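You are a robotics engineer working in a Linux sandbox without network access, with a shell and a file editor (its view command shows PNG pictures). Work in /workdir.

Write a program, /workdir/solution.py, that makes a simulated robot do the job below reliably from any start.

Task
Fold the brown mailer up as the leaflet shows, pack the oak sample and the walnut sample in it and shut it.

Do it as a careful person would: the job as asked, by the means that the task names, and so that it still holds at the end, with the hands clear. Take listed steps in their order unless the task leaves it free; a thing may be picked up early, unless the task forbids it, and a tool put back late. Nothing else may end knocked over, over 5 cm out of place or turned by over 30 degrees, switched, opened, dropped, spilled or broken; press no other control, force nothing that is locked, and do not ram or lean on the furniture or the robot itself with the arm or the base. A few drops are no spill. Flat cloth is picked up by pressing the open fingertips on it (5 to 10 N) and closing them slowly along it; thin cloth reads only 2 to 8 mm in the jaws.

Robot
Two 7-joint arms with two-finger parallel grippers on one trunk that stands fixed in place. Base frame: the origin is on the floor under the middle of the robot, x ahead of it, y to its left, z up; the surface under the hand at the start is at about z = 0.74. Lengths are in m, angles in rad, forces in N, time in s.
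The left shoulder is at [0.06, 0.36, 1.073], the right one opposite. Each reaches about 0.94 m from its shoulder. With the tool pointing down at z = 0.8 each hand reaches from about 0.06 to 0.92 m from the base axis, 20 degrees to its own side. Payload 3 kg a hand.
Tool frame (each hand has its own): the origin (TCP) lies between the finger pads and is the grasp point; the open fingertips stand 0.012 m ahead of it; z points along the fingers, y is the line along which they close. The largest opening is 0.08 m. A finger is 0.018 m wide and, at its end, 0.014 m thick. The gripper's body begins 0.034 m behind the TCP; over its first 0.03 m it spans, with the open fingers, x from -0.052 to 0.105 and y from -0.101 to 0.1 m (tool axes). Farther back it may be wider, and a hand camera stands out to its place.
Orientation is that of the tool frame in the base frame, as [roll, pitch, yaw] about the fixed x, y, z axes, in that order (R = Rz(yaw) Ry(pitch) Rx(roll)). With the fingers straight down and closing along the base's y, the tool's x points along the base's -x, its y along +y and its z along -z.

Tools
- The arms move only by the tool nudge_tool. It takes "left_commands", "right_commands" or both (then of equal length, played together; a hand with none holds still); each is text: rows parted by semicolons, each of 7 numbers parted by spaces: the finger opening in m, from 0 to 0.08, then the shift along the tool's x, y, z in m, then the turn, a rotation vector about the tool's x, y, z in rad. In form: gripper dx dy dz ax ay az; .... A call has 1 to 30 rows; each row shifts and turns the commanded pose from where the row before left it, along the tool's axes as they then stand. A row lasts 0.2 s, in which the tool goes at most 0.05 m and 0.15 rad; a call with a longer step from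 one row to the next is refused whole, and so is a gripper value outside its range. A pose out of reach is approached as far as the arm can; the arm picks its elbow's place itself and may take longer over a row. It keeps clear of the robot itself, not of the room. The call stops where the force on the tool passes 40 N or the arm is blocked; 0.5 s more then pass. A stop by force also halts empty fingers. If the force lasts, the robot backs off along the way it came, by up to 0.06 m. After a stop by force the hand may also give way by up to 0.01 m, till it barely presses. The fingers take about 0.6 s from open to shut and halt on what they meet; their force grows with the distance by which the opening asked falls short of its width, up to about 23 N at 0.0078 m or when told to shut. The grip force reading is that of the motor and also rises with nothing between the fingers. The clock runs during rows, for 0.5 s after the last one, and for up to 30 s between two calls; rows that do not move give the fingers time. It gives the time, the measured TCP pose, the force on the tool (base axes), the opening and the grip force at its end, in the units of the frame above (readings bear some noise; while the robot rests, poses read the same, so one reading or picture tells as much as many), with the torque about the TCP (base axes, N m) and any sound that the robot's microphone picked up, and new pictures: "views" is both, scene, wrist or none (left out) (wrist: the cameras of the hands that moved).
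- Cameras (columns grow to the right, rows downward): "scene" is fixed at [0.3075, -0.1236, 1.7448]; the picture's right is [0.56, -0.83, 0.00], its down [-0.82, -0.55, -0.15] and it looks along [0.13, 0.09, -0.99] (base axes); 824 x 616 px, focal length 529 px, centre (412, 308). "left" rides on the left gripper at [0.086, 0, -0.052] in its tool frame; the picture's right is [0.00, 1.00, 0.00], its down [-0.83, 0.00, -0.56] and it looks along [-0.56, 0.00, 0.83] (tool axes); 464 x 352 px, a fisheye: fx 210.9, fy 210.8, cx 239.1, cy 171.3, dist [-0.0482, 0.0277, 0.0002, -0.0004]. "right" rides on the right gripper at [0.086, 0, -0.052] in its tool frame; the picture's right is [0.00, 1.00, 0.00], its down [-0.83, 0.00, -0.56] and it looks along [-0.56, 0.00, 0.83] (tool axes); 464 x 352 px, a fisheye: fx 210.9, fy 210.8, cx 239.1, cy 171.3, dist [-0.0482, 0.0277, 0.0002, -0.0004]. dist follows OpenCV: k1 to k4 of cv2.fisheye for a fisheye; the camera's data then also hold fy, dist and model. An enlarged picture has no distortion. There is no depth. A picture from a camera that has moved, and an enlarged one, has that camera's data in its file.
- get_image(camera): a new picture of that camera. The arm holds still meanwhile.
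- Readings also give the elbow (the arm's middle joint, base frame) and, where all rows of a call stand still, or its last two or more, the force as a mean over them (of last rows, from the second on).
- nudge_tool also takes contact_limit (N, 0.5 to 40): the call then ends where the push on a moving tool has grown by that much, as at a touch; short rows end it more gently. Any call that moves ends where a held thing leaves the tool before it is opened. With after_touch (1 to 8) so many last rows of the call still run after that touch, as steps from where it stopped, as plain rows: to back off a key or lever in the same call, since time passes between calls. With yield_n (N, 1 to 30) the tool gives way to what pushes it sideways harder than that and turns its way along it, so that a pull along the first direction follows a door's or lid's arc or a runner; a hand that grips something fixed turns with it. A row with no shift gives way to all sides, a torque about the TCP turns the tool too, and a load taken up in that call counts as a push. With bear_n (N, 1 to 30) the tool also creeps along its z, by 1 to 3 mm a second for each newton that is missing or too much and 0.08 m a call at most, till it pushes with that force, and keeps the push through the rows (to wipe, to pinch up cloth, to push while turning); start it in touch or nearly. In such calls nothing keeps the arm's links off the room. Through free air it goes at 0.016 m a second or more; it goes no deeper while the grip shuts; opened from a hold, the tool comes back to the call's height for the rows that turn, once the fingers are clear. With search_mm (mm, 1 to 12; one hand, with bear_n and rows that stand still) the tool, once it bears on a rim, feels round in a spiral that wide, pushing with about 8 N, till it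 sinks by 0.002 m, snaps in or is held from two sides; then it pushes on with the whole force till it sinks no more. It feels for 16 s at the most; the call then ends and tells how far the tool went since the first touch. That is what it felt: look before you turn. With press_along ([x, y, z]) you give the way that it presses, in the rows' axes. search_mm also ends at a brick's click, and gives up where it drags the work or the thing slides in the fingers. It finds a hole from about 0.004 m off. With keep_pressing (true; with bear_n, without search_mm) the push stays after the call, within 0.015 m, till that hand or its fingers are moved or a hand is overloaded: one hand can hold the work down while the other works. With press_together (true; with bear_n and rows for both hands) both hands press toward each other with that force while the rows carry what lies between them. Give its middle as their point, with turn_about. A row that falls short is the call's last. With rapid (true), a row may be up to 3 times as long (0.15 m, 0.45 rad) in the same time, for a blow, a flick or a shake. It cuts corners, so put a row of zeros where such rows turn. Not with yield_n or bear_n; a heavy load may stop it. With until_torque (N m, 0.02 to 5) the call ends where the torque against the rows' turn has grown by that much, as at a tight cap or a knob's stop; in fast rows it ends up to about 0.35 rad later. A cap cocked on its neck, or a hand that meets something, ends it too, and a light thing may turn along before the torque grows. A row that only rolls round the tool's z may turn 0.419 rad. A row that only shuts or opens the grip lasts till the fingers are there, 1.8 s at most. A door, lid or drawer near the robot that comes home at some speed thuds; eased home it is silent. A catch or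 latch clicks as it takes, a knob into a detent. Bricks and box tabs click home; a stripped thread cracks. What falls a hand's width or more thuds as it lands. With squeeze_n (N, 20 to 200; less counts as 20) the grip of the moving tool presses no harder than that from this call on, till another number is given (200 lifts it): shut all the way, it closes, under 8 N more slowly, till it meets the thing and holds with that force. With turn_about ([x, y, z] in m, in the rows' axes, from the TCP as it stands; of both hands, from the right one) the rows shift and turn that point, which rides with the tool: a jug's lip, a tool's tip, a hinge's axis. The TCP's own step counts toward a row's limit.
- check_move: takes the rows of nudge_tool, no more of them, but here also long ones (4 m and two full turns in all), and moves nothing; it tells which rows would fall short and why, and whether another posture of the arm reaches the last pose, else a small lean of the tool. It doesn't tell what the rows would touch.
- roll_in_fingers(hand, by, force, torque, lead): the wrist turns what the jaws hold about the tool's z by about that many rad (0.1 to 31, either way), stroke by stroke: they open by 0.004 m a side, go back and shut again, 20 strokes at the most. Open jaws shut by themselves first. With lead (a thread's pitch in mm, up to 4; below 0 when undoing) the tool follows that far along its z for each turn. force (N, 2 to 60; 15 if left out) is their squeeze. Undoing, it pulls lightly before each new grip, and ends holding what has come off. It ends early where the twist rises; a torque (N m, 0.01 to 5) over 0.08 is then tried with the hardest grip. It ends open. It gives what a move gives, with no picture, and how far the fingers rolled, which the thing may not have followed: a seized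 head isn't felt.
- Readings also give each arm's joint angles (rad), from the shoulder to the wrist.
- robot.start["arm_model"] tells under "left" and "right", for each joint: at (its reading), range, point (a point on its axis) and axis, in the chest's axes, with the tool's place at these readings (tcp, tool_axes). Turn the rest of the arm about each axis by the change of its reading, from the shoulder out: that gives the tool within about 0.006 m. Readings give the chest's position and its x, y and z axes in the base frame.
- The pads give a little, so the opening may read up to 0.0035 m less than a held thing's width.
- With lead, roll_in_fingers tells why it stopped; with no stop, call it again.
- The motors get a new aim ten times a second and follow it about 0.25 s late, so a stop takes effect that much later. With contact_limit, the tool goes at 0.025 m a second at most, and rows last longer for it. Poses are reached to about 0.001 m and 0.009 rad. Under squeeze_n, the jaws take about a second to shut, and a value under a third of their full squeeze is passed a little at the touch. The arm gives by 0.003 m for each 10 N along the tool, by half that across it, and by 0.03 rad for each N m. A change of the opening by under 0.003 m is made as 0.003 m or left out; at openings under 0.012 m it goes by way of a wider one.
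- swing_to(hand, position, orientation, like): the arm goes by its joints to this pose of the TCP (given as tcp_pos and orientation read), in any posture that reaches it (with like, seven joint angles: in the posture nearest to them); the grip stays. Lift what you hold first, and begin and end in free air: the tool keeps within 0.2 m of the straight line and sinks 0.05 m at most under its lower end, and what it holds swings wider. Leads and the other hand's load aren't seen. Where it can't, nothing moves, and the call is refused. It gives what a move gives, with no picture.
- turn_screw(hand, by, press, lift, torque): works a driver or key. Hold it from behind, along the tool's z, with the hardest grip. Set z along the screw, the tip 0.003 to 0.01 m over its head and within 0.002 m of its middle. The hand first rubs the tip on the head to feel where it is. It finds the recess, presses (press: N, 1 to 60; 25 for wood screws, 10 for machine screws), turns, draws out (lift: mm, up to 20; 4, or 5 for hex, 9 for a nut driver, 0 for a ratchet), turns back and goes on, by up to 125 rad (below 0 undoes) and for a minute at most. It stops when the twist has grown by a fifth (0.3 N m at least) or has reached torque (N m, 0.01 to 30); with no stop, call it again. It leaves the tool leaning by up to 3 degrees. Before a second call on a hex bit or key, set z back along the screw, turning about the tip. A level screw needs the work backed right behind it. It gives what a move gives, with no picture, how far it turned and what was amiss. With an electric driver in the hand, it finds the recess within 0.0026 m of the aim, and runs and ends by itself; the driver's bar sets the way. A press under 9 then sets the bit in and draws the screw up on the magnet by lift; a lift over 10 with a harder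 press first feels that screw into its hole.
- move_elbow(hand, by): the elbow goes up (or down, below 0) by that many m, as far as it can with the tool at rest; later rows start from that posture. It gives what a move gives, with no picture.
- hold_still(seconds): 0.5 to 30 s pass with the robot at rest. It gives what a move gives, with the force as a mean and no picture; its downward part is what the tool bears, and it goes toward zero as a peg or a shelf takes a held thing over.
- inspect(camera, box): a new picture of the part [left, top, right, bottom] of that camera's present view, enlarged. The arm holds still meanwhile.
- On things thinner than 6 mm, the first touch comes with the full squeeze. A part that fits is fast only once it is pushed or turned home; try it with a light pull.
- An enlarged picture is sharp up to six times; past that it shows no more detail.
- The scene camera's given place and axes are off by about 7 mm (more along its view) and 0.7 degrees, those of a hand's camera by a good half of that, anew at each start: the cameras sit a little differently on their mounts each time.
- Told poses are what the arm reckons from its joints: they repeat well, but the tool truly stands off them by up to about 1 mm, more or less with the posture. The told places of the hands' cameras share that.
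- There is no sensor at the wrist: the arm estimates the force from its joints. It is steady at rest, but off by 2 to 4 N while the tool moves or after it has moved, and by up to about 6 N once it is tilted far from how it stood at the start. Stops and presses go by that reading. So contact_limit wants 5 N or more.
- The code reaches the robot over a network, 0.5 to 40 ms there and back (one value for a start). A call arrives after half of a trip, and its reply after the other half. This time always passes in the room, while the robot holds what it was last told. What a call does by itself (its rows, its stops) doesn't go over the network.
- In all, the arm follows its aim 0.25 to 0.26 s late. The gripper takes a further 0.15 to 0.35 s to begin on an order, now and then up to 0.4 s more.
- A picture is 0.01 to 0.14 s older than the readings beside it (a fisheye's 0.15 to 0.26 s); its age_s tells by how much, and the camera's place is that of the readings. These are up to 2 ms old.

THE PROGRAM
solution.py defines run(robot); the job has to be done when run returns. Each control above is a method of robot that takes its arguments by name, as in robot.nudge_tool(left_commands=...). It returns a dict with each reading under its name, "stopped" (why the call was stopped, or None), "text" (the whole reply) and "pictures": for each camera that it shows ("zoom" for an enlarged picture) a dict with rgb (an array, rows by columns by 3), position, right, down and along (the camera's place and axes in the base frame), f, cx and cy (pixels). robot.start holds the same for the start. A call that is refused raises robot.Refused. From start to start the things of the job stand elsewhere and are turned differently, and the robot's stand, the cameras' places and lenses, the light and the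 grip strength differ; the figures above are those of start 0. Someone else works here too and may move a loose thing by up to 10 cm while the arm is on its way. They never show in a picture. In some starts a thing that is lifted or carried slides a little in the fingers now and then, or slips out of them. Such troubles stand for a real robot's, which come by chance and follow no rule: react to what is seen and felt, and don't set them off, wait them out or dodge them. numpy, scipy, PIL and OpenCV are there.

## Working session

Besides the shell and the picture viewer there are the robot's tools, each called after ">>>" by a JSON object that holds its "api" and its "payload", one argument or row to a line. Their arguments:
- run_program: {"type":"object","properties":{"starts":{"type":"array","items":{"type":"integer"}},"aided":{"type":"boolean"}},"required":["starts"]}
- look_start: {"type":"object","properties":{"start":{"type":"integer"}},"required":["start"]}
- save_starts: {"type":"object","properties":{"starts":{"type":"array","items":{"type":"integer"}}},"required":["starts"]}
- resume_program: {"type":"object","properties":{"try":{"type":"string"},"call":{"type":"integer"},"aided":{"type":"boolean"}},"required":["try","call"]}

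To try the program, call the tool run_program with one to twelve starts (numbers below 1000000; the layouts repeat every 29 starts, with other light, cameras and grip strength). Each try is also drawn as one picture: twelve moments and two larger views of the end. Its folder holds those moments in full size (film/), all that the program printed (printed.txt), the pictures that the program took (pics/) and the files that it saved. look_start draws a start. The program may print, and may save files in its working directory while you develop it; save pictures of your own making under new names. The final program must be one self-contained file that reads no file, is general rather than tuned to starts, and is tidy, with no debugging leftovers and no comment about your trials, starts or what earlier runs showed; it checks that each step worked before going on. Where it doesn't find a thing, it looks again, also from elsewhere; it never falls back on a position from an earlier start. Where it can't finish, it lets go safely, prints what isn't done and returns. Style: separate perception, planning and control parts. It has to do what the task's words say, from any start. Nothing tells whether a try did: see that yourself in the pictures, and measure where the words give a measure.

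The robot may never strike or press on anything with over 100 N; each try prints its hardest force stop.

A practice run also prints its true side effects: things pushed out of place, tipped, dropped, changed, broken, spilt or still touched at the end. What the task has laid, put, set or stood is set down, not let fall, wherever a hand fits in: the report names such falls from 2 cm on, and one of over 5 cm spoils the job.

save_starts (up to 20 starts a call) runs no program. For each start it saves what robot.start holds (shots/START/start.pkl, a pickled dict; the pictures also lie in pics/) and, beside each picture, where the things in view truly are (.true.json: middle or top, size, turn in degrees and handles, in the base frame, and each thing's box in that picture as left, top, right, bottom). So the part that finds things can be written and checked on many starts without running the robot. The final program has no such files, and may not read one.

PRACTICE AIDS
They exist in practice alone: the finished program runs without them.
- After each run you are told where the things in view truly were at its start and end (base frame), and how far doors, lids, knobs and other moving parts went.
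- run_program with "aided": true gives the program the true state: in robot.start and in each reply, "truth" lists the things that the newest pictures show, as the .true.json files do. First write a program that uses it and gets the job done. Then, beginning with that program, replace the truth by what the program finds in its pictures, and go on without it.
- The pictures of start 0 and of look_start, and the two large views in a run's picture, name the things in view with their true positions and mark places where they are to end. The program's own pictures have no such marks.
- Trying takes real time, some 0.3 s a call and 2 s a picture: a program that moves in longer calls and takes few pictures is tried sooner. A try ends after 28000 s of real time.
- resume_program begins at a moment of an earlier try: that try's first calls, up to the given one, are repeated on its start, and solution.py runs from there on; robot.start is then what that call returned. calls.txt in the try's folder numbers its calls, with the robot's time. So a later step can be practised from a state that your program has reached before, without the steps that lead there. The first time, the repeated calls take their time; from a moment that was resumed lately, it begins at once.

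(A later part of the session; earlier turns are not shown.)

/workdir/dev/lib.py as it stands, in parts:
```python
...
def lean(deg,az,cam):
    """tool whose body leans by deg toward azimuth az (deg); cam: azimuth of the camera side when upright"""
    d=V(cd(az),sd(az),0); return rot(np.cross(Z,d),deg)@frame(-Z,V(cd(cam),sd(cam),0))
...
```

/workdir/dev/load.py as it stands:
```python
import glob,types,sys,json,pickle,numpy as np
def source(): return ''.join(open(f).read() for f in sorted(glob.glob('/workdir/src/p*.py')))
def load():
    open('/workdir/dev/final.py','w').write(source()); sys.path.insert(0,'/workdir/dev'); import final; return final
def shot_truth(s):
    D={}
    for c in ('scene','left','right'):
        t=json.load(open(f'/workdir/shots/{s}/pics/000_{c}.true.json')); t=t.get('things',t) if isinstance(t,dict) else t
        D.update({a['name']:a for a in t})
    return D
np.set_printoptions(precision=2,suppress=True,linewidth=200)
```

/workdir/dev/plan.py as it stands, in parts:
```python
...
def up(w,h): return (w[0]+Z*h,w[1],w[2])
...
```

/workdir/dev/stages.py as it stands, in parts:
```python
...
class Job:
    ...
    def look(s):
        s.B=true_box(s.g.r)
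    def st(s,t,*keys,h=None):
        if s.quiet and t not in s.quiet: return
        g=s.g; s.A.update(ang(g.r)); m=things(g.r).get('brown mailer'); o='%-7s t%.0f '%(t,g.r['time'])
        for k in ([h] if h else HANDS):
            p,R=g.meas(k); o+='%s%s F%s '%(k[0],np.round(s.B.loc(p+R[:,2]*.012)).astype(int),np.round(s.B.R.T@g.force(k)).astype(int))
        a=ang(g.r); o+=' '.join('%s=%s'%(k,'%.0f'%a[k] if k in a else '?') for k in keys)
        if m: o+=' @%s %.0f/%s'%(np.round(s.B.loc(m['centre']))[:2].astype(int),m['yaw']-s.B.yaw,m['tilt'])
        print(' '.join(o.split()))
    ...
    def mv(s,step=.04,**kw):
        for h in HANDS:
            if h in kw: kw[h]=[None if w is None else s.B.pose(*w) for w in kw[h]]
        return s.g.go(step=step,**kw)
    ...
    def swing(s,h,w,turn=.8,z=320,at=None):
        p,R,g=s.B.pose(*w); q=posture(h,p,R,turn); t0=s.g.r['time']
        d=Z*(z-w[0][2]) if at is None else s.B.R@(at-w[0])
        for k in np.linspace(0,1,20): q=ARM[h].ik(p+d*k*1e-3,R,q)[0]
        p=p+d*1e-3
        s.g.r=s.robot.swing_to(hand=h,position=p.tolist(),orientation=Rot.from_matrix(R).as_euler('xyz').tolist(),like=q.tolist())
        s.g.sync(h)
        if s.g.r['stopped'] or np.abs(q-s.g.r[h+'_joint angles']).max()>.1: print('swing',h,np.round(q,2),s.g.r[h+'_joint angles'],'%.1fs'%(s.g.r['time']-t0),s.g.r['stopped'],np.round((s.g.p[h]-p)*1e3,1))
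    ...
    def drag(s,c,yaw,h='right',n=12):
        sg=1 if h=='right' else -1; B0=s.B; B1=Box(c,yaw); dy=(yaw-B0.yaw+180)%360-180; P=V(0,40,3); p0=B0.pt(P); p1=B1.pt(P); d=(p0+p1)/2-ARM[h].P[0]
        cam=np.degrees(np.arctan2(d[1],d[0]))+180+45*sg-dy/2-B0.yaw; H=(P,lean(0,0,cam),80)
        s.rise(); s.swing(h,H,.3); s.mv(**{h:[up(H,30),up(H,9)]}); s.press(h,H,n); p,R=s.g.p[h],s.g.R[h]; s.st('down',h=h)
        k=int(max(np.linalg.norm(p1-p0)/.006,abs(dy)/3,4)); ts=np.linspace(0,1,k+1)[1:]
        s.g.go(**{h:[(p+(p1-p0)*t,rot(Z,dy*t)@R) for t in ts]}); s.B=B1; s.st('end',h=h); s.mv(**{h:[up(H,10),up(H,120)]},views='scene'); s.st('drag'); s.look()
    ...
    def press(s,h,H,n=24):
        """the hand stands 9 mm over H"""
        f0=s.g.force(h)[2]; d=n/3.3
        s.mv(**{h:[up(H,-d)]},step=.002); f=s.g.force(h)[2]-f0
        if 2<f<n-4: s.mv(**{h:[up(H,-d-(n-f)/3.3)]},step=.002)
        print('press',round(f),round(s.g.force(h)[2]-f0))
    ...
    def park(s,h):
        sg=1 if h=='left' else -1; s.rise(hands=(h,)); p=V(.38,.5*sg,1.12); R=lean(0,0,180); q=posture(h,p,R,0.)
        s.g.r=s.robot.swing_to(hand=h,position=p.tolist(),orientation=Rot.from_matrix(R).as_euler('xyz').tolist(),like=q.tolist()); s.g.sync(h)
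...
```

```bash
cd /workdir; grep -il -E "drag|slide|spin" runs/*/printed.txt; ls runs | grep -v "start0$"; for r in $(ls runs | grep -v "start0$"); do echo == $r; head -8 runs/$r/printed.txt | cut -c1-200; done; python3 - <<'E'
import sys; sys.path.insert(0,'dev')
import load,collections
c=collections.Counter()
for s in range(29):
    for k in load.shot_truth(s):
        if 'mailer ' not in k: c[k]+=1
print(c)
E
```

```text
runs/011_start10/printed.txt
runs/013_start10/printed.txt
runs/014_start10/printed.txt
003_start10
004_start10
005_start10
006_start10
007_start10
008_start10
009_start10
010_start10
011_start10
012_start10
013_start10
014_start10
015_start10
016_start10
017_start10
018_start10
019_start10
020_start7
021_start7
022_start7
023_start7
024_start7
025_start7
026_start7
027_start7
028_start7
060_start1
060_start29
060_start39
060_start58
== 003_start10
time: 2.9
left_tcp_pos: [0.5372, 0.6243, 1.0537]
left_orientation: [3.141, 0.0, 3.142]
left_force: [-1.4, 1.1, 0.6]
left_ft_torque: [-0.26, -0.19, -0.08]
left_gripper_width: 0.08
left_finger_force: 0.1
left_joint angles: [-0.239, 0.01, -0.269, 2.103, 0.003, 1.028, -0.51]
== 004_start10
<class 'list'> bw=-0 lbe=0 lfe=-0 liw=0 llw=0 low=-0 lwt=0 lid=-0 riw=0 tf=-0 @[0.418, 0.173, 0.741] -87.0 tilt 0 ['brown mailer', 'oak sample', 'brown mailer inside', 'walnut sample', 'brown mailer l
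a          t=1.8 | l z0.9001 err(mm)[-0.8  0.   0.1] a0.002 F[0.3 0.  1. ] w0.0000 | r z0.9500 err(mm)[ 0.1 -0.7  0. ] a0.003 F[-0.4  0.8  1.5] w0.0000
b          t=3.3 | l z0.7650 err(mm)[-0.3 -0.4  0. ] a0.005 F[-2.6  2.   1.8] w0.0000 | r z0.9503 err(mm)[ 0.1 -0.4  0.3] a0.003 F[ 0.2 -0.2  1.7] w0.0000
STOP stopped in row 9 (left hand): the force on the tool changed by as much as was asked; the commanded pose now lies on the row's line, as far along as the tool got
table      t=5.5 | l z0.7524 err(mm)[0. 0. 0.] a0.000 F[-2.5  0.2  2.5] w0.0000 | r z0.9502 err(mm)[ 0.3 -0.3  0.2] a0.003 F[ 1.  -0.6  1.2] w0.0000
time: 5.5
left_tcp_pos: [0.5495, 0.3896, 0.7524]
left_orientation: [3.142, -0.001, -3.141]
== 005_start10
down       t=4.9 | l z0.7528 err(mm)[-0.4 -0.1  0. ] a0.004 F[-1.3  0.4  2.4] w0.0000 | r z0.7550 err(mm)[-0.1  0.3  3.7] a0.004 F[-0.4 -1.7  8.9] w0.0000
      bw=-0 fw=0 lbe=0 lfe=0 liw=-0 low=0 lwt=-0 rbe=0 rfe=0 riw=-0 row=0 rwt=-0 @[0.418, 0.173, 0.741] -87.0 tilt 0
STOP stopped in row 5 (left hand): the force on the tool changed by as much as was asked; the commanded pose now lies on the row's line, as far along as the tool got
edge       t=6.5 | l z0.7527 err(mm)[0. 0. 0.] a0.000 F[-0.9 -0.3  1.8] w0.0000 | r z0.7551 err(mm)[0.1 0.3 3.8] a0.002 F[1.1 0.4 1.2] w0.0000
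      bw=-0 fw=0 lbe=0 lfe=0 liw=0 low=0 lwt=0 rbe=0 rfe=0 riw=-0 row=0 rwt=-0 @[0.419, 0.172, 0.742] -87.0 tilt 0
[-229.0579   -0.0137   12.4   ]
4          t=7.6 | l z0.7612 err(mm)[-0.6  0.  -0.4] a0.004 F[-2.   0.2  1.1] w0.0000 | r z0.7551 err(mm)[-0.   0.2  3.8] a0.003 F[0.7 0.  1. ] w0.0000
      bw=-0 fw=0 lbe=0 lfe=0 liw=0 low=0 lwt=0 rbe=0 rfe=0 riw=-0 row=0 rwt=-0 @[0.419, 0.172, 0.742] -87.0 tilt 0
== 006_start10
down       t=4.9 | l z0.7530 err(mm)[-0.1  0.2  0.2] a0.004 F[-1.1  0.2  2.2] w0.0000 | r z0.7550 err(mm)[0.3 0.9 3.7] a0.002 F[-0.4 -1.6 11.1] w0.0000
leftonly   t=5.6 | l z0.7529 err(mm)[-0.3  0.1  0.1] a0.003 F[-1.  0.  2.] w0.0000 | r z0.7550 err(mm)[0.3 0.9 3.7] a0.003 F[-0.1 -1.7 10.3] w0.0000
press      t=6.7 | l z0.7529 err(mm)[-0.4  0.2  0.1] a0.003 F[-1.  -0.2  1.8] w0.0000 | r z0.7549 err(mm)[0. 0. 0.] a0.000 F[-1.4 -1.6 12.8] w0.0000
STOP stopped in row 5 (left hand): the force on the tool changed by as much as was asked; the commanded pose now lies on the row's line, as far along as the tool got
edge       t=8.2 | l z0.7529 err(mm)[0. 0. 0.] a0.000 F[-1.9  0.   1.4] w0.0000 | r z0.7549 err(mm)[ 0.4 -0.4  0. ] a0.000 F[-0.8 -2.3 12.6] w0.0000
      bw=-0 fw=0 lbe=0 lfe=0 liw=0 low=0 lwt=0 rbe=0 rfe=0 riw=-0 row=0 rwt=-0 @[0.419, 0.173, 0.741] -87.0 tilt 0
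[-229.2744   -0.302    12.6   ]
0          t=9.0 | l z0.7526 err(mm)[ 0.3  0.6 -0.2] a0.006 F[-1.2 -0.7  2.1] w0.0000 | r z0.7549 err(mm)[ 0.4 -0.4  0. ] a0.002 F[ 0.4 -0.7 12.1] w0.0000
== 007_start10
press      t=6.0 | l z0.7530 err(mm)[-0.4 -0.3  0.2] a0.002 F[-1.7  0.5  2.4] w0.0000 | r z0.7549 err(mm)[0. 0. 0.] a0.000 F[-2.3 -2.  14.3] w0.0000
k0         t=6.7 | l z0.7528 err(mm)[-0.8  0.2  0. ] a0.002 F[-0.3  1.1  1.1] w0.0000 | r z0.7549 err(mm)[0. 0. 0.] a0.000 F[-2.3 -1.7 13.7] w0.0000
k1         t=7.4 | l z0.7527 err(mm)[-0.1  0.8 -0.1] a0.002 F[-0.2  4.3  2.8] w0.0000 | r z0.7549 err(mm)[0.1 0.  0. ] a0.000 F[-2.1 -2.  14.2] w0.0000
k2         t=8.1 | l z0.7529 err(mm)[-0.2  1.7  0.1] a0.002 F[-0.5  7.3  1.1] w0.0000 | r z0.7549 err(mm)[0.1 0.  0. ] a0.000 F[-2.2 -2.2 14.1] w0.0000
k3         t=8.8 | l z0.7529 err(mm)[-0.3  1.8  0.1] a0.002 F[0.  8.2 1.1] w0.0000 | r z0.7550 err(mm)[ 0.4 -0.5  0.1] a0.003 F[-1.7 -2.9 14.2] w0.0000
4          t=9.9 | l z0.7615 err(mm)[-0.3  1.7  0.1] a0.002 F[0.3 5.7 0.5] w0.0000 | r z0.7549 err(mm)[ 0.5 -0.8  0. ] a0.003 F[-2.3 -3.1 14.3] w0.0000
      lbe=0 lfe=0 liw=1 low=2 lwt=2 @[0.419, 0.172, 0.741] 0
16         t=11.2 | l z0.7869 err(mm)[-0.5 -0.8 -0.1] a0.002 F[-1.5  0.3  1. ] w0.0000 | r z0.7549 err(mm)[ 0.6 -0.6  0. ] a0.002 F[-1.8 -2.4 14.3] w0.0000
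== 008_start10
k [0.  8.3 1.3] liw=0 low=0 lwt=0 @[0.419, 0.173, 0.741] 0
10 [-0.7  0.7  0.4] liw=1 low=0 lwt=1 @[0.419, 0.173, 0.741] 0
30 [-1.1 -0.6  0.6] liw=1 low=0 lwt=1 @[0.419, 0.173, 0.741] 0
45 [-1.3 -0.8  0.7] liw=1 low=0 lwt=1 @[0.419, 0.173, 0.741] 0
rel [-2.4 -0.7  0.2] liw=1 low=0 lwt=1 @[0.419, 0.173, 0.741] 0
90 [-1.8  0.9  1.5] liw=1 low=0 lwt=1 @[0.419, 0.173, 0.741] 0
rel [-0.8 -2.5  1.3] liw=1 low=0 lwt=1 @[0.419, 0.173, 0.741] 0
135 [-0.8  0.2  2.9] liw=1 low=0 lwt=1 @[0.419, 0.173, 0.741] 0
== 009_start10
z0 [-228.6   -0.6   12.2] [-0.6  8.6  4.6] [-0.0, 0.0, -0.0] tip 0.0
z1 [-228.6   -0.6   12.3] [0.2 8.1 1.5] [0.1, 0.0, -0.0] tip 0.2
z2 [-228.7   -0.5   13.7] [0.2 8.1 1. ] [0.6, 0.0, -0.0] tip 1.3
z3 [-228.7   -0.6   14.8] [0.6 7.8 1.4] [1.1, 0.0, -0.0] tip 2.4
z4 [-228.4   -0.3   15.6] [0.5 7.6 1.2] [1.4, 0.1, 0.0] tip 3.2
z5 [-228.3   -0.3   16.8] [1.1 7.4 1.2] [1.8, 0.2, 0.0] tip 4.2
z6 [-228.5   -0.4   17.5] [1.1 7.6 0.9] [2.1, 0.4, 0.1] tip 5.1
z8 [-228.    -0.4   19.5] [1.4 7.4 0.8] [2.1, 0.9, 0.8] tip 6.4
== 010_start10
[ 0.9962 -0.     -0.0872]
           t=6.2 | l z0.7554 err(mm)[0. 0. 0.] a0.000 F[-6.5  1.9 19.7] w0.0000 | r z0.7568 err(mm)[-0.6 -0.6  0.1] a0.004 F[1.3 1.  2. ] w0.0600
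z0 [190.4   0.2  16. ] [ 1.5 -4.6  1.6] [0.1, 0.0, 0.0] tip 0.2
z1 [190.1   0.3  16.5] [ 1.7 -6.1  1.9] [0.3, 0.0, 0.0] tip 0.7
z2 [189.6  -0.1  17.8] [ 1.4 -4.2  1.5] [0.8, 0.1, 0.0] tip 1.9
z4 [189.7  -0.2  19.5] [ 1.1 -3.8  0.9] [1.1, 0.6, 0.5] tip 3.6
z6 [189.4  -0.1  21.2] [ 1.7 -4.5  1. ] [1.4, 1.2, 1.0] tip 5.4
z8 [189.3  -0.3  24.1] [ 1.4 -4.2  1. ] [1.7, 2.0, 1.8] tip 7.8
== 011_start10
           t=8.6 | l z0.7555 err(mm)[0. 0. 0.] a0.000 F[-3.5  1.8 10.1] w0.0500 | r z0.9027 err(mm)[-0.5 -0.6  0.4] a0.003 F[ 0.7  0.4 -0.1] w0.0000
           t=10.5 | l z0.7554 err(mm)[ 2.7 -1.2  3.1] a0.005 F[ 5.  -0.2 15.7] w0.0500 | r z0.9027 err(mm)[-0.4 -0.6  0.4] a0.003 F[0.5 0.3 0. ] w0.0000
dragged [ 152.3 -130.5  162.4] [0.5 0.3 0. ] 0.0 0.0 [0.393, 0.172, 0.741] -87.0 0
down [ 129.6 -131.5  130.8] [ 0.5 -0.5  1.2] 0.0 0.0 [0.393, 0.172, 0.741] -87.0 0
0 [ 129.8 -129.2  131.1] [0.2 0.1 1.1] 0.0 0.0 [0.393, 0.172, 0.741] -87.0 0
3 [ 129.8 -129.3  131.1] [0.1 0.3 1.2] 0.0 0.0 [0.393, 0.172, 0.741] -87.0 0
6 [ 129.8 -129.3  131.1] [0.1 0.2 1.3] 0.0 0.0 [0.393, 0.172, 0.741] -87.0 0
9 [ 129.8 -129.3  131.1] [0.  0.2 1.2] 0.0 0.0 [0.393, 0.172, 0.741] -87.0 0
== 012_start10
{'stopped': None, 'text': 'every row is in reach', 'every row is in reach': '', 'pictures': {}}
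vert out every row is in reach
vert back left hand would fall short: row 16, 17 (row 16: the arm would meet the other arm; short by 0.011 m and 0.0 rad; another posture of the arm reaches the last pose)
right hand would fall short: row 15, 16 (row 15: the arm would meet the other arm; short by 0.01 m and 0.0 rad; another posture of the arm reaches the last pose)
l20 back every row is in reach
l15 out every row is in reach
l30 top every row is in reach
l50 top every row is in reach
== 013_start10
dragged [ 205.6 -125.5  161.6] [1.3 0.3 0.3] 0.0 -0.0 [0.393, 0.171, 0.741] -87.0 0
down [  73.7 -135.3    3.6] [ 0.8 -0.4  1.6] 0.0 -0.0 [0.393, 0.171, 0.741] -87.0 0
0 [  73.5 -124.7    4.2] [0.4 0.1 1.2] 0.0 -0.0 [0.393, 0.171, 0.741] -87.0 0
4 [  73.7 -125.1    8.1] [-0.4  1.3  1.6] 0.0 -0.0 [0.393, 0.171, 0.741] -87.0 0
8 [  73.9 -124.1   11.8] [-0.6 -0.2  1.2] 0.0 -0.0 [0.393, 0.171, 0.741] -87.0 0
12 [  73.9 -122.9   16.2] [0.1 0.  0.3] 0.0 -0.0 [0.393, 0.171, 0.741] -87.0 0
16 [  74.  -122.2   20.2] [-0.1  0.7  0.7] 0.0 -0.0 [0.393, 0.171, 0.741] -87.0 0
20 [  73.2 -121.3   24.2] [0.6 0.2 0.2] 0.0 -0.0 [0.393, 0.171, 0.741] -87.0 0
== 014_start10
dragged [ 205.6 -125.5  161.6] [1.3 0.3 0.3] 0.0 -0.0 [0.393, 0.171, 0.741] -87.0 0
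down [  73.9 -135.7    3.7] [0.8 0.3 1.9] 0.0 -0.0 [0.393, 0.171, 0.741] -87.0 0
0 [  73.8 -126.6    4.2] [-2.4  0.2  2.9] 0.0 0.0 [0.393, 0.171, 0.741] -87.0 0
4 [  73.7 -125.7    7.9] [-2.9  0.8  1.1] 1.1 0.0 [0.394, 0.171, 0.741] -86.0 0
8 [  73.5 -124.9   12.4] [-2.8  0.   0.5] 2.8 0.0 [0.394, 0.171, 0.741] -86.0 0
12 [  73.6 -123.9   16.6] [-1.1  0.3 -0.9] 1.4 0.0 [0.395, 0.171, 0.741] -86.0 0
16 [  74.  -123.4   19.9] [-1.8  0.5 -0.8] 4.3 0.0 [0.395, 0.171, 0.742] -86.0 0
20 [  74.2 -122.4   23.7] [-1.6 -0.5 -1.1] 5.9 -0.0 [0.395, 0.171, 0.743] -86.0 1
== 015_start10
NOTE ["left hand out of reach, approached as far as the arm can: row 12 (row 12: the arm would meet the robot's body; short by 0.014 m and 0.07 rad)"]
SHORT left [ 9.2689 -0.9006 99.    ]
SHORT right [  3.5065 -73.3158 131.9702]
SHORT left [ 9.5613 -0.9035 99.2   ]
SHORT right [  9.9065 -72.7158 134.3702]
           t=6.4 | l z0.8519 err(mm)[ 9.6 -0.8 99.3] a0.075 F[-2.3  0.4  2. ] w0.0000 | r z0.8786 err(mm)[0. 0. 0.] a0.000 F[0.9 0.  0.7] w0.0000
SHORT left [10.3254 -1.0853 98.6   ]
0 [-146.5  -70.7  110.6] [-1.9  0.7  2.1] -0.0 0.0 [0.418, 0.173, 0.741] -87.0 0
== 016_start10
           t=8.4 | l z0.7532 err(mm)[-0.6 -0.3  0.6] a0.004 F[-0.9  0.   1.6] w0.0000 | r z0.7577 err(mm)[0. 0. 0.] a0.000 F[-1.7 -3.1 18.4] w0.0000
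0 [-151.    80.1   12.3] [-2.4  8.1  1.7] 0.0 -0.0 [0.419, 0.173, 0.742] -87.0 0
30 [-141.2   80.8   36.9] [-2.4  1.   0.1] 0.7 -0.0 [0.419, 0.173, 0.742] -87.0 0
60 [-123.9   80.1   54.8] [-1.1  1.3  0. ] 0.7 -0.0 [0.419, 0.173, 0.742] -87.0 0
rel [-160.    80.1   52.6] [-1.1 -1.6  1.2] 0.7 -0.0 [0.419, 0.173, 0.742] -87.0 0
90 [-108.3   81.4   39. ] [  3.4  26.7 -13.1] 0.7 -0.0 [0.422, 0.171, 0.742] -87.0 0
-104 [-110.4   81.1   39.9] [ 2.7 21.2 -9.3] 0.7 -0.0 [0.422, 0.171, 0.742] -87.0 0
-110 [-114.7   80.6   41.5] [ 0.1 14.5 -5. ] 0.7 -0.0 [0.422, 0.172, 0.742] -87.0 0
== 017_start10
[0.225, 0.143, 0.136, 2.456, 1.873, 1.306, -1.491]
[0.194, 0.143, 0.168, 2.452, 1.861, 1.299, 0.084]
[0.194, 0.143, 0.168, 2.452, 1.861, 1.299, 0.084]
== 018_start10
           t=6.2 | l z0.7553 err(mm)[0. 0. 0.] a0.000 F[-7.3  3.  25.3] w0.0000 | r z0.7548 err(mm)[-0.7 -0.6  0.4] a0.004 F[1.  0.8 0.9] w0.0800
0 [219.6  -0.2   0.6] [ 1.4 -6.9  2.4] [0.0, -0.0, -0.0] tip 218.8 0.0
4 [219.5   0.    4.4] [ 0.9 -7.   0.1] [0.9, 0.9, 0.8] tip 218.7 3.8
8 [218.8  -0.   10.1] [-0.1 -5.6  0.2] [1.2, 3.2, 3.0] tip 218.3 9.2
12 [218.1   0.3  14.7] [ 0.1 -7.1  2.2] [1.2, 5.4, 5.2] tip 217.5 13.9
16 [216.9   0.2  19.3] [ 0.9 -6.5  2.8] [1.2, 7.6, 7.5] tip 216.4 18.5
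20 [215.9  -0.1  24.5] [ 1.8 -5.2  2.9] [2.0, 9.1, 8.9] tip 215.2 23.2
25 [213.5   0.1  29.4] [ 0.9 -6.1  2.7] [1.7, 11.9, 11.8] tip 213.0 28.2
== 019_start10
           t=6.2 | l z0.7553 err(mm)[0. 0. 0.] a0.000 F[-7.4  3.6 25.6] w0.0000 | r z0.7522 err(mm)[-0.6 -0.2 -0.3] a0.001 F[1.6 1.3 0.9] w0.0000
a [218.7   6.7] [-3.1  0.7] [2.2, 1.1, 0.9] tip 218.6 7.0
b [222.6  -0.1] [-0.9  2.1] [0.5, 1.1, 0.9] tip 218.7 3.2
0 [218.9  -0.1] [-5.   0.3] [0.4, 1.1, 0.9] tip 218.7 3.0
8 [218.    8.6] [-4.6  0.3] [3.4, 2.1, 1.8] tip 218.2 11.6
16 [216.2  18.2] [-4.9 -0.1] [4.2, 5.8, 5.4] tip 216.5 21.0
25 [212.4  27.4] [-5.5  0.9] [4.2, 10.2, 10.0] tip 213.3 30.0
36 [205.7  38.9] [-5.   3.6] [2.7, 20.3, 15.2] tip 205.8 41.2
== 020_start7
           t=6.6 | l z0.7575 err(mm)[0. 0. 0.] a0.000 F[-7.   1.4 24.9] w0.0000 | r z0.7532 err(mm)[-0.9  0.2  0.7] a0.005 F[-1.8  1.7  3.1] w0.0000
a [-131.1    1. ] [-6.8  1.2] fw -0.0 [0.451, 0.134, 0.741] 0
a [-130.6    3.3] [-5.9 -2.6] fw 2.4 [0.452, 0.134, 0.741] 0
a [-130.     6.8] [-5.2 -1.4] fw 5.8 [0.452, 0.134, 0.741] 0
b [-134.     0.8] [1.5 2.6] fw 1.0 [0.452, 0.134, 0.741] 0
0 [-130.8   -0.1] [-7.2  2.2] fw 0.2 [0.452, 0.134, 0.741] 0
5 [-130.6    4.6] [-6.1 -0.6] fw 4.4 [0.452, 0.134, 0.741] 0
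10 [-129.7    8.9] [-4.3 -0.8] fw 8.6 [0.452, 0.134, 0.741] 0
== 021_start7
           t=6.6 | l z0.7575 err(mm)[0. 0. 0.] a0.000 F[-7.   1.4 24.9] w0.0000 | r z0.7532 err(mm)[-0.9  0.2  0.7] a0.005 F[-1.8  1.7  3.1] w0.0000
STOP stopped in row 6 (left hand): the force on the tool passed its limit at 40 N (the readings are from after the 
a [-130.6    0.9] [ 2.6 -1.6] fw 0.0 [0.452, 0.135, 0.742] 0
a [-128.9    3.1] [ 0.4 -1.7] fw 1.8 [0.453, 0.136, 0.742] 0
a [-128.9    7. ] [ 0.5 -1.9] fw 3.4 [0.453, 0.136, 0.742] 1
b [-134.4    0.1] [2.2 3.3] fw 1.2 [0.453, 0.137, 0.741] 0
0 [-128.4   -0.1] [-1.9  1.3] fw 0.9 [0.453, 0.137, 0.741] 0
5 [-128.2    4.8] [ 1.2 -0.1] fw 3.2 [0.453, 0.137, 0.742] 1
== 022_start7
           t=5.5 | l z0.7578 err(mm)[ 0.3 -0.3  2.2] a0.003 F[-1.1  0.4  4.7] w0.0000 | r z0.7530 err(mm)[-0.6  0.3  0.5] a0.005 F[-1.8  1.7  3. ] w0.0000
           t=6.6 | l z0.7575 err(mm)[ 0.3 -0.4  6.9] a0.005 F[-5.7  1.3 19.3] w0.0000 | r z0.7532 err(mm)[-0.9  0.2  0.7] a0.005 F[-1.8  1.7  3.1] w0.0000
a [-130.6    0.4] [-6.7  1.7] fw -0.0 [0.452, 0.135, 0.741] 0 [-4.9  1.9 19.5]
a [-130.1    3.9] [-3.6 -1.2] fw 3.2 [0.452, 0.135, 0.741] 0 [-4.   2.1 19.8]
a [-129.7    7.8] [-2.4 -1.6] fw 6.7 [0.452, 0.135, 0.741] 0 [-3.9  2.4 19.4]
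b [-133.3    0.7] [1.3 3. ] fw 1.0 [0.452, 0.135, 0.741] 0 [-3.8  2.  18.9]
0 [-129.9    0. ] [-6.6  4.5] fw -0.0 [0.452, 0.135, 0.741] 0 [-3.6  2.4 19. ]
5 [-129.6    4.8] [-4.7  0.6] fw 4.3 [0.452, 0.135, 0.741] 0 [-3.5  2.6 19.2]
== 023_start7
52 [-108.   45.] [-6.8  3.9] fw 47.7 3.0 0 15.8
rel [-155.   45.] [3.4 3.2] fw 19.3 3.0 0 15.8
to 70 [-83.  42.] [-4.8  3. ] fw 61.1 2.0 3 16.4
  back [-125.    9.] [2.8 1.1] fw 28.4 1.0 0 16.4
to 90 [-65.  45.] [-3.9  1.6] fw 51.4 4.0 17 17.3
  back [-121.   19.] [2.5 2.6] fw 29.9 2.0 2 16.8
to 110 [-50.  44.] [-18.4   7.1] fw 61.0 15.0 17 15.6
  back [-120.   20.] [0.9 2.2] fw 31.2 11.0 4 15.1
== 024_start7
           t=7.3 | l z0.7580 err(mm)[-0.2 -0.1  7.8] a0.006 F[-8.1  0.6 24.3] w0.0000 | r z0.7535 err(mm)[-1.1  0.1  0.7] a0.004 F[-0.1  1.7  3.5] w0.0000
STOP stopped in row 10 (left hand): the force on the tool passed its limit at 40 N (the readings are from after the
52 [-128.   13.] [2.1 2.1] fw 0.9 3.0 0 -0.5
rel [-154.   44.] [2.4 0.2] fw 0.9 2.0 0 1.3
STOP stopped in row 14 (right hand): the force on the tool passed its limit at 40 N (the readings are from after th
STOP stopped in row 1 (right hand): the force on the tool passed its limit at 40 N (the readings are from after the
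to 90 [-136.    2.] [-0.7  4.1] fw 0.9 2.0 0 -0.6
  back [-123.   23.] [1.9 2.2] fw 0.9 2.0 0 -1.4
== 025_start7
           t=6.9 | l z0.7581 err(mm)[-0.1 -0.1  4.7] a0.005 F[-3.2  1.1 13.5] w0.0000 | r z0.7537 err(mm)[-0.3  0.2  0.9] a0.002 F[0.2 1.9 2.8] w0.0000
52 [-105.   46.] [ 1.7 -0.1] fw 4.6 2.0 0 15.5
rel [-154.   46.] [1.1 0.6] fw 4.6 2.0 0 15.2
STOP stopped in row 14 (right hand): the force on the tool passed its limit at 40 N (the readings are from after th
at stop    t=22.2 | l z0.7582 err(mm)[0. 0. 0.] a0.000 F[-0.8 -0.6  0.8] w0.0000 | r z0.7541 err(mm)[0. 0. 0.] a0.000 F[-0.6  3.7  2.1] w0.0102
bw=-0 fw=5 lbe=0 lfe=0 liw=-0 llw=0 low=0 lwt=-0 lid=0 rbe=0 rfe=0 row=0 @[0.453, 0.136, 0.741] -8.0 tilt 0
== 026_start7
           t=6.9 | l z0.7581 err(mm)[-0.1 -0.1  4.7] a0.005 F[-3.2  1.1 13.5] w0.0000 | r z0.7537 err(mm)[-0.3  0.2  0.9] a0.002 F[0.2 1.9 2.8] w0.0000
touch [-128.    0.] [-4.5  0.6] fw -0.0 3.0 0 13.5
30 [-122.   28.] [-5.7 -0.5] fw 26.5 3.0 0 13.0
rel [-134.    1.] [1.7 1.1] fw 9.5 3.0 0 12.6
55 [-105.   36.] [-5.2  1.1] fw 48.6 5.0 0 13.4
rel [-155.   46.] [3.6 3. ] fw 20.4 4.0 0 12.8
to 90 [-67.  56.] [-2.   1.7] fw 85.0 4.0 0 13.5
  back [-123.   24.] [1.9 1.5] fw 41.7 4.0 0 13.8
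== 027_start7
0 [-50.  41.] [-0.5  5. ] fw 111.5 0.0 0.0 -0.0 0 26.1
to 120 [-42.  39.] [1.6 6.1] fw 120.8 0.0 0.0 -0.0 0 26.0
  back [-111.   38.] [2.7 2.1] fw 63.1 0.0 0.0 -0.0 0 24.9
to 120 [-42.  38.] [-2.7  6.4] fw 121.8 0.0 0.0 -0.0 0 25.9
  back [-111.   38.] [1.9 1.1] fw 65.6 0.0 0.0 -0.0 0 26.2
to 120 [-43.  39.] [-1.9  5.6] fw 120.6 0.0 0.0 -0.0 0 26.6
held [-43.  39.] [-2.   5.5] fw 120.7 0.0 0.0 0.0 0 25.6
  back [-112.   38.] [1.9 0.5] fw 70.8 0.0 0.0 0.0 0 26.0
== 028_start7
0 [-50.  41.] [-0.7  5.2] fw 111.5 0.0 0.0 -0.0 0 16.4
to 135 [-33.  32.] [-2.2  6.2] fw 134.6 -0.5 0.0 -0.0 0 16.4
  back [-111.   38.] [2.9 2.6] fw 69.8 -0.7 0.0 -0.0 0 16.4
to 135 [-34.  31.] [-2.8  5.4] fw 135.0 -1.0 0.0 -0.0 0 16.3
  back [-111.   38.] [5.2 2.1] fw 80.3 -1.3 0.0 -0.0 0 16.8
to 135 [-33.  31.] [-2.4  5.6] fw 135.5 -1.6 0.0 -0.0 0 16.5
  back [-111.   38.] [3.2 0.4] fw 80.5 -1.3 0.0 -0.0 0 16.6
to 135 [-34.  31.] [-2.3  3.4] fw 135.2 -1.5 0.0 -0.0 0 16.7
== 060_start1
press 18 24
33 t16 r[ 43 -120 30] F[ 5 -8 -3] fw=26 @[0 4] 1/0
rel t20 r[ 41 -140 1] F[3 0 1] fw=8 @[0 4] 1/0
130 t28 r[ 40 -40 33] F[-1 -2 5] fw=123 @[1 4] 1/0
rel t31 r[ 40 -121 41] F[ 0 1 -1] fw=61 @[1 4] 1/0
held t42 r[ 40 -40 33] F[ 0 -2 3] fw=123 @[1 4] 1/0
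rel t44 r[ 40 -121 41] F[0 1 0] fw=72 @[1 4] 1/0
held t73 r[ 40 -40 32] F[-1 -4 3] fw=124 @[1 4] 1/0
== 060_start29
press 21 21
33 t15 r[ 43 -119 30] F[ 3 -11 3] fw=28 @[1 2] 0/0
rel t18 r[ 42 -138 2] F[ 0 0 -1] fw=10 @[1 3] 1/0
130 t26 r[ 40 -38 33] F[-3 -2 2] fw=124 @[1 3] 1/0
rel t29 r[ 41 -119 42] F[-1 2 0] fw=61 @[1 3] 1/0
held t40 r[ 40 -37 33] F[-2 -1 3] fw=124 @[1 3] 1/0
rel t42 r[ 42 -119 42] F[-1 2 -1] fw=73 @[1 3] 1/0
held t70 r[ 41 -37 33] F[-3 -2 2] fw=125 @[1 3] 1/0
== 060_start39
press 21 21
33 t14 r[ 43 -120 30] F[ 7 -10 -1] fw=26 @[0 3] 1/0
rel t17 r[ 42 -137 2] F[ 2 -2 0] fw=10 @[0 3] 1/0
130 t25 r[ 41 -38 34] F[ 2 -1 5] fw=125 @[0 3] 1/0
rel t28 r[ 42 -119 42] F[1 0 0] fw=62 @[0 3] 1/0
held t38 r[ 41 -37 33] F[ 1 -1 3] fw=126 @[0 2] 1/0
rel t41 r[ 41 -119 42] F[ 3 0 -2] fw=74 @[0 2] 1/0
held t69 r[ 42 -38 33] F[ 1 -1 3] fw=126 @[0 2] 1/0
== 060_start58
press 20 20
33 t15 r[ 45 -120 31] F[ 2 -9 -2] fw=28 @[1 3] 2/0
rel t18 r[ 42 -137 2] F[ 3 -2 -1] fw=10 @[1 3] 2/0
130 t26 r[ 42 -39 34] F[ 2 -2 5] fw=124 @[1 3] 2/0
rel t29 r[ 43 -120 43] F[ 2 -1 0] fw=61 @[1 3] 2/0
held t40 r[ 42 -38 34] F[-1 -4 3] fw=125 @[1 3] 2/0
rel t42 r[ 43 -120 42] F[ 1 -1 0] fw=73 @[1 3] 2/0
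held t70 r[ 43 -38 32] F[ 1 -2 2] fw=125 @[1 3] 2/0
Counter({'brown mailer': 29, 'oak sample': 29, 'walnut sample': 29, 'end bracket': 28, 'chain link': 9, 'red sanding drum': 5, 'knurled screw': 3})
```

```bash
cd /workdir; cat > solution.py <<'E'
import sys; sys.path.insert(0,'/workdir/dev')
from stages import *
def run(robot):
    s=Job(robot); print(s.B.o,s.B.yaw); s.park('right')
    y=s.B.yaw; c=s.B.o[:2].copy()
    s.drag(s.B.pt(0,40,0)[:2]-(rot(Z,y-50)@V(0,.04,0))[:2],y-50,'left'); print(s.B.o,s.B.yaw)
    s.drag(s.B.o[:2]+V(.04,-.03),s.B.yaw,'left'); print(s.B.o,s.B.yaw)
E
python3 -c "
import sys; sys.path.insert(0,'dev')
import load
for s in range(29):
    t=load.shot_truth(s); print(s,t['brown mailer']['centre'][:2],t['brown mailer']['yaw'],t['oak sample']['centre'][:2],t['walnut sample']['centre'][:2])"
```

```text
0 [0.397, 0.05] -93.0 [0.394, -0.258] [0.621, -0.184]
1 [0.459, 0.042] -97.0 [0.474, -0.322] [0.594, -0.222]
2 [0.44, 0.146] -113.0 [0.383, -0.144] [0.632, -0.129]
3 [0.575, 0.148] -173.0 [0.776, -0.162] [0.799, 0.01]
4 [0.438, 0.207] -100.0 [0.367, -0.238] [0.626, -0.066]
5 [0.5, 0.191] -91.0 [0.518, -0.194] [0.715, -0.066]
6 [0.532, 0.086] -64.0 [0.425, -0.201] [0.717, -0.251]
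7 [0.451, 0.134] -9.0 [0.402, -0.104] [0.722, -0.066]
8 [0.462, 0.221] -7.0 [0.429, -0.012] [0.481, -0.163]
9 [0.515, 0.089] -135.0 [0.399, -0.235] [0.525, -0.225]
10 [0.418, 0.173] -87.0 [0.544, -0.087] [0.442, -0.185]
11 [0.595, 0.181] 25.0 [0.459, -0.056] [0.655, -0.041]
12 [0.504, 0.187] 122.0 [0.373, -0.138] [0.61, -0.195]
13 [0.418, 0.098] -102.0 [0.418, -0.187] [0.632, -0.148]
14 [0.436, 0.095] -50.0 [0.383, -0.239] [0.598, -0.225]
15 [0.388, 0.165] -82.0 [0.39, -0.14] [0.553, -0.064]
16 [0.546, 0.172] 41.0 [0.364, -0.208] [0.506, -0.146]
17 [0.44, 0.095] -25.0 [0.319, -0.216] [0.461, -0.228]
18 [0.413, 0.091] -121.0 [0.421, -0.269] [0.674, -0.27]
19 [0.452, 0.1] -26.0 [0.4, -0.085] [0.363, -0.205]
20 [0.525, 0.232] -93.0 [0.421, -0.16] [0.618, -0.053]
21 [0.447, 0.134] -69.0 [0.455, -0.156] [0.726, -0.013]
22 [0.394, 0.08] -69.0 [0.363, -0.188] [0.572, -0.227]
23 [0.44, 0.195] 156.0 [0.489, -0.159] [0.667, -0.083]
24 [0.431, 0.191] -89.0 [0.421, -0.183] [0.555, -0.085]
25 [0.343, 0.092] -98.0 [0.347, -0.199] [0.481, -0.196]
26 [0.403, 0.164] -102.0 [0.389, -0.181] [0.571, -0.081]
27 [0.437, 0.245] -61.0 [0.388, -0.192] [0.453, -0.084]
28 [0.389, 0.046] -94.0 [0.554, -0.238] [0.504, -0.154]
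```

>>> {"api": "run_program", "payload": {
  "starts": [11],
  "aided": true
}}

```text
start 11: the program ran to its end; ended at 3 s after 1 calls; force stops 0; side effects: none; picture: runs/082_start11/film.png
truly, at the start (base frame, m): brown mailer middle [0.595, 0.181, 0.741], turned 25.0 degrees; oak sample middle [0.459, -0.056, 0.748], turned -164.0 degrees; brown mailer inside top [0.594, 0.184, 0.743], turned 25.0 degrees; walnut sample middle [0.655, -0.041, 0.748], turned -11.0 degrees; end bracket middle [0.575, -0.288, 0.757], turned 5.0 degrees; brown mailer left front ear middle [0.528, 0.054, 0.741], turned to -0.0 degrees (shut 90.0, open 0.0); brown mailer lid middle [0.522, 0.337, 0.741], turned to -0.0 degrees (shut 90.0, open 0.0); chain link middle [0.463, -0.375, 0.757], turned 0.0 degrees; brown mailer back wall middle [0.558, 0.26, 0.741], turned to -0.0 degrees (shut 90.0, open 0.0); brown mailer right lid wing middle [0.616, 0.382, 0.741], turned to 0.0 degrees (shut 90.0, open 0.0); brown mailer tuck flap middle [0.487, 0.411, 0.741], turned to -0.0 degrees (shut 90.0, open 0.0); brown mailer right back ear middle [0.663, 0.307, 0.741], turned to 0.0 degrees (shut 90.0, open 0.0); brown mailer left lid wing middle [0.427, 0.293, 0.741], turned to 0.0 degrees (shut 90.0, open 0.0); brown mailer left back ear middle [0.455, 0.209, 0.741], turned to 0.0 degrees (shut 90.0, open 0.0); brown mailer left inner wall middle [0.422, 0.099, 0.741], turned to 0.0 degrees (shut 90.0, open 0.0); brown mailer left wall top middle [0.452, 0.114, 0.741], turned to 0.0 degrees (shut 90.0, open 0.0)
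truly, at the end (base frame, m): brown mailer middle [0.595, 0.181, 0.741], turned 25.0 degrees; oak sample middle [0.459, -0.056, 0.748], turned -164.0 degrees; brown mailer inside top [0.594, 0.184, 0.743], turned 25.0 degrees; walnut sample middle [0.655, -0.041, 0.748], turned -11.0 degrees; brown mailer lid middle [0.522, 0.337, 0.741], turned to -0.0 degrees (shut 90.0, open 0.0); brown mailer back wall middle [0.558, 0.26, 0.741], turned to -0.0 degrees (shut 90.0, open 0.0); brown mailer right lid wing middle [0.616, 0.382, 0.741], turned to 0.0 degrees (shut 90.0, open 0.0); brown mailer tuck flap middle [0.487, 0.411, 0.741], turned to -0.0 degrees (shut 90.0, open 0.0); brown mailer right back ear middle [0.663, 0.307, 0.741], turned to 0.0 degrees (shut 90.0, open 0.0); brown mailer left lid wing middle [0.427, 0.293, 0.741], turned to 0.0 degrees (shut 90.0, open 0.0); brown mailer left back ear middle [0.455, 0.209, 0.741], turned to 0.0 degrees (shut 90.0, open 0.0); mailer leaflet middle [0.927, 0.155, 0.873], turned -90.0 degrees; brown mailer right outer wall middle [0.708, 0.233, 0.741], turned to -0.0 degrees (shut 90.0, open 0.0); brown mailer left outer wall middle [0.483, 0.128, 0.741], turned to -0.0 degrees (shut 90.0, open 0.0); brown mailer right wall top middle [0.738, 0.248, 0.741], turned to 0.0 degrees (shut 90.0, open 0.0); brown mailer right front ear middle [0.736, 0.152, 0.741], turned to -0.0 degrees (shut 90.0, open 0.0)
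truly, parts that move: brown mailer left front ear turns from 90 (shut) to 0 (open) degrees: -0 at the start, -0 to -0 on the way, -0 at the end; brown mailer lid turns from 90 (shut) to 0 (open) degrees: -0 at the start, -0 to -0 on the way, -0 at the end; brown mailer back wall turns from 90 (shut) to 0 (open) degrees: -0 at the start, -0 to -0 on the way, -0 at the end; brown mailer right lid wing turns from 90 (shut) to 0 (open) degrees: 0 at the start, 0 to 0 on the way, 0 at the end; brown mailer tuck flap turns from 90 (shut) to 0 (open) degrees: -0 at the start, -0 to -0 on the way, -0 at the end; brown mailer right back ear turns from 90 (shut) to 0 (open) degrees: 0 at the start, 0 to 0 on the way, 0 at the end; brown mailer left lid wing turns from 90 (shut) to 0 (open) degrees: 0 at the start, 0 to 0 on the way, 0 at the end; brown mailer left back ear turns from 90 (shut) to 0 (open) degrees: 0 at the start, 0 to 0 on the way, 0 at the end
[0.5954 0.1806 0.7403] 25.168406187149273
NOTE ['right hand out of reach, approached as far as the arm can: row 10 (row 10: the arm is stretched; short by 0.009 m and 0.0 rad)']
```

```bash
cd /workdir; cat > solution.py <<'E'
import sys; sys.path.insert(0,'/workdir/dev')
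from stages import *
def run(robot):
    s=Job(robot); s.rise=lambda *a,**k:None; print(s.B.o,s.B.yaw); s.park('right')
    y=s.B.yaw; c=s.B.o[:2].copy()
    s.drag(s.B.pt(0,40,0)[:2]-(rot(Z,y-50)@V(0,.04,0))[:2],y-50,'left'); print(s.B.o,s.B.yaw)
    s.drag(s.B.o[:2]+V(-.06,.02),s.B.yaw,'left'); print(s.B.o,s.B.yaw)
E
```

```text
(no output)
```

>>> {"api": "run_program", "payload": {
  "starts": [11],
  "aided": true
}}

```text
start 11: the program ran to its end; ended at 12 s after 6 calls; force stops 1, the hardest at 40 N; side effects: none; picture: runs/083_start11/film.png
truly, at the start (base frame, m): brown mailer middle [0.595, 0.181, 0.741], turned 25.0 degrees; oak sample middle [0.459, -0.056, 0.748], turned -164.0 degrees; brown mailer inside top [0.594, 0.184, 0.743], turned 25.0 degrees; walnut sample middle [0.655, -0.041, 0.748], turned -11.0 degrees; end bracket middle [0.575, -0.288, 0.757], turned 5.0 degrees; brown mailer left front ear middle [0.528, 0.054, 0.741], turned to -0.0 degrees (shut 90.0, open 0.0); brown mailer lid middle [0.522, 0.337, 0.741], turned to -0.0 degrees (shut 90.0, open 0.0); chain link middle [0.463, -0.375, 0.757], turned 0.0 degrees; brown mailer back wall middle [0.558, 0.26, 0.741], turned to -0.0 degrees (shut 90.0, open 0.0); brown mailer right lid wing middle [0.616, 0.382, 0.741], turned to 0.0 degrees (shut 90.0, open 0.0); brown mailer tuck flap middle [0.487, 0.411, 0.741], turned to -0.0 degrees (shut 90.0, open 0.0); brown mailer right back ear middle [0.663, 0.307, 0.741], turned to 0.0 degrees (shut 90.0, open 0.0); brown mailer left lid wing middle [0.427, 0.293, 0.741], turned to 0.0 degrees (shut 90.0, open 0.0); brown mailer left back ear middle [0.455, 0.209, 0.741], turned to 0.0 degrees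 (shut 90.0, open 0.0); brown mailer left inner wall middle [0.422, 0.099, 0.741], turned to 0.0 degrees (shut 90.0, open 0.0); brown mailer left wall top middle [0.452, 0.114, 0.741], turned to 0.0 degrees (shut 90.0, open 0.0)
truly, at the end (base frame, m): brown mailer middle [0.588, 0.188, 0.742], turned 19.0 degrees; oak sample middle [0.459, -0.056, 0.748], turned -164.0 degrees; brown mailer inside top [0.586, 0.192, 0.743], turned 19.0 degrees; walnut sample middle [0.655, -0.041, 0.748], turned -11.0 degrees; brown mailer back wall middle [0.559, 0.27, 0.741], turned to -0.0 degrees (shut 90.0, open 0.0); brown mailer front wall middle [0.615, 0.106, 0.742], turned to 0.0 degrees (shut 90.0, open 0.0); brown mailer right outer wall middle [0.705, 0.228, 0.742], turned to 0.0 degrees (shut 90.0, open 0.0); brown mailer right back ear middle [0.669, 0.306, 0.742], turned to 0.0 degrees (shut 90.0, open 0.0); brown mailer left outer wall middle [0.47, 0.148, 0.742], turned to 0.0 degrees (shut 90.0, open 0.0); brown mailer left back ear middle [0.451, 0.232, 0.742], turned to 0.0 degrees (shut 90.0, open 0.0); brown mailer lid middle [0.532, 0.351, 0.741], turned to 0.0 degrees (shut 90.0, open 0.0); brown mailer right wall top middle [0.737, 0.239, 0.742], turned to -0.0 degrees (shut 90.0, open 0.0); brown mailer right front ear middle [0.724, 0.144, 0.742], turned to 0.0 degrees (shut 90.0, open 0.0); brown mailer left wall top middle [0.438, 0.137, 0.742], turned to -0.0 degrees (shut 90.0, open 0.0); brown mailer left front ear middle [0.506, 0.07, 0.742], turned to 0.0 degrees (shut 90.0, open 0.0); brown mailer right lid wing middle [0.631, 0.385, 0.742], turned to 0.0 degrees (shut 90.0, open 0.0)
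truly, parts that move: brown mailer left front ear turns from 90 (shut) to 0 (open) degrees: -0 at the start, -0 to -0 on the way, 0 at the end; brown mailer lid turns from 90 (shut) to 0 (open) degrees: -0 at the start, -0 to -0 on the way, 0 at the end; brown mailer back wall turns from 90 (shut) to 0 (open) degrees: -0 at the start, -0 to -0 on the way, -0 at the end; brown mailer right lid wing turns from 90 (shut) to 0 (open) degrees: 0 at the start, 0 to 0 on the way, 0 at the end; brown mailer tuck flap turns from 90 (shut) to 0 (open) degrees: -0 at the start, -0 to -0 on the way, -0 at the end; brown mailer right back ear turns from 90 (shut) to 0 (open) degrees: 0 at the start, 0 to 0 on the way, 0 at the end; brown mailer left lid wing turns from 90 (shut) to 0 (open) degrees: 0 at the start, 0 to 0 on the way, 0 at the end; brown mailer left back ear turns from 90 (shut) to 0 (open) degrees: 0 at the start, 0 to 0 on the way, 0 at the end
[0.5954 0.1806 0.7403] 25.168406187149273
press 6 10
down t8 l[ 1 40 3] F[-3 2 10] @[1 0] -0/0
STOP stopped in row 16 (left hand): the force on the tool passed its limit at 40 N (the readings are from after the
at stop    t=12.4 | l z0.7549 err(mm)[0. 0. 0.] a0.000 F[-0.4 -0.7  0.3] w0.0799 | r z1.1200 err(mm)[0. 0. 0.] a0.000 F[ 0.6 -1.3  0.4] w0.0799
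bw=0 fw=0 lbe=0 lfe=0 low=0 lwt=-0 lid=0 rbe=0 rfe=0 rlw=0 row=0 rwt=-0 @[0.588, 0.188, 0.742] 19.0 tilt 0
```

```bash
cd /workdir; cat > solution.py <<'E'
import sys; sys.path.insert(0,'/workdir/dev')
from stages import *
def drag(s,H,dy,d,n=12,h='left'):
    B0=s.B; c=B0.pt(0,50,0); s.swing(h,H,.3,z=150); s.mv(**{h:[up(H,30),up(H,9)]}); s.press(h,H,n); p,R=s.g.p[h],s.g.R[h]; s.st('down',h=h)
    k=int(max(np.linalg.norm(d)/.008,abs(dy)/2.5,4)); ts=np.linspace(0,1,k+1)[1:]
    s.g.go(**{h:[(c+rot(Z,dy*t)@(p-c)+d*t,rot(Z,dy*t)@R) for t in ts]}); s.B=Box(c+rot(Z,dy)@(B0.o-c)+d,B0.yaw+dy); s.st('end',h=h); s.mv(**{h:[up(H,10),up(H,120)]},views='scene'); s.st('drag'); s.look(); print(s.B.o,s.B.yaw)
def run(robot):
    s=Job(robot); s.rise=lambda *a,**k:None; print(s.B.o,s.B.yaw); s.park('right')
    drag(s,(V(-190,0,3),lean(0,0,0),70),-50,V(0,0,0))
    drag(s,(V(0,254,3),lean(0,0,90),80),-55,V(0,0,0))
    drag(s,(V(-190,0,3),lean(0,0,180),70),-8,V(-.07,.02,0))
E
```

```text
(no output)
```

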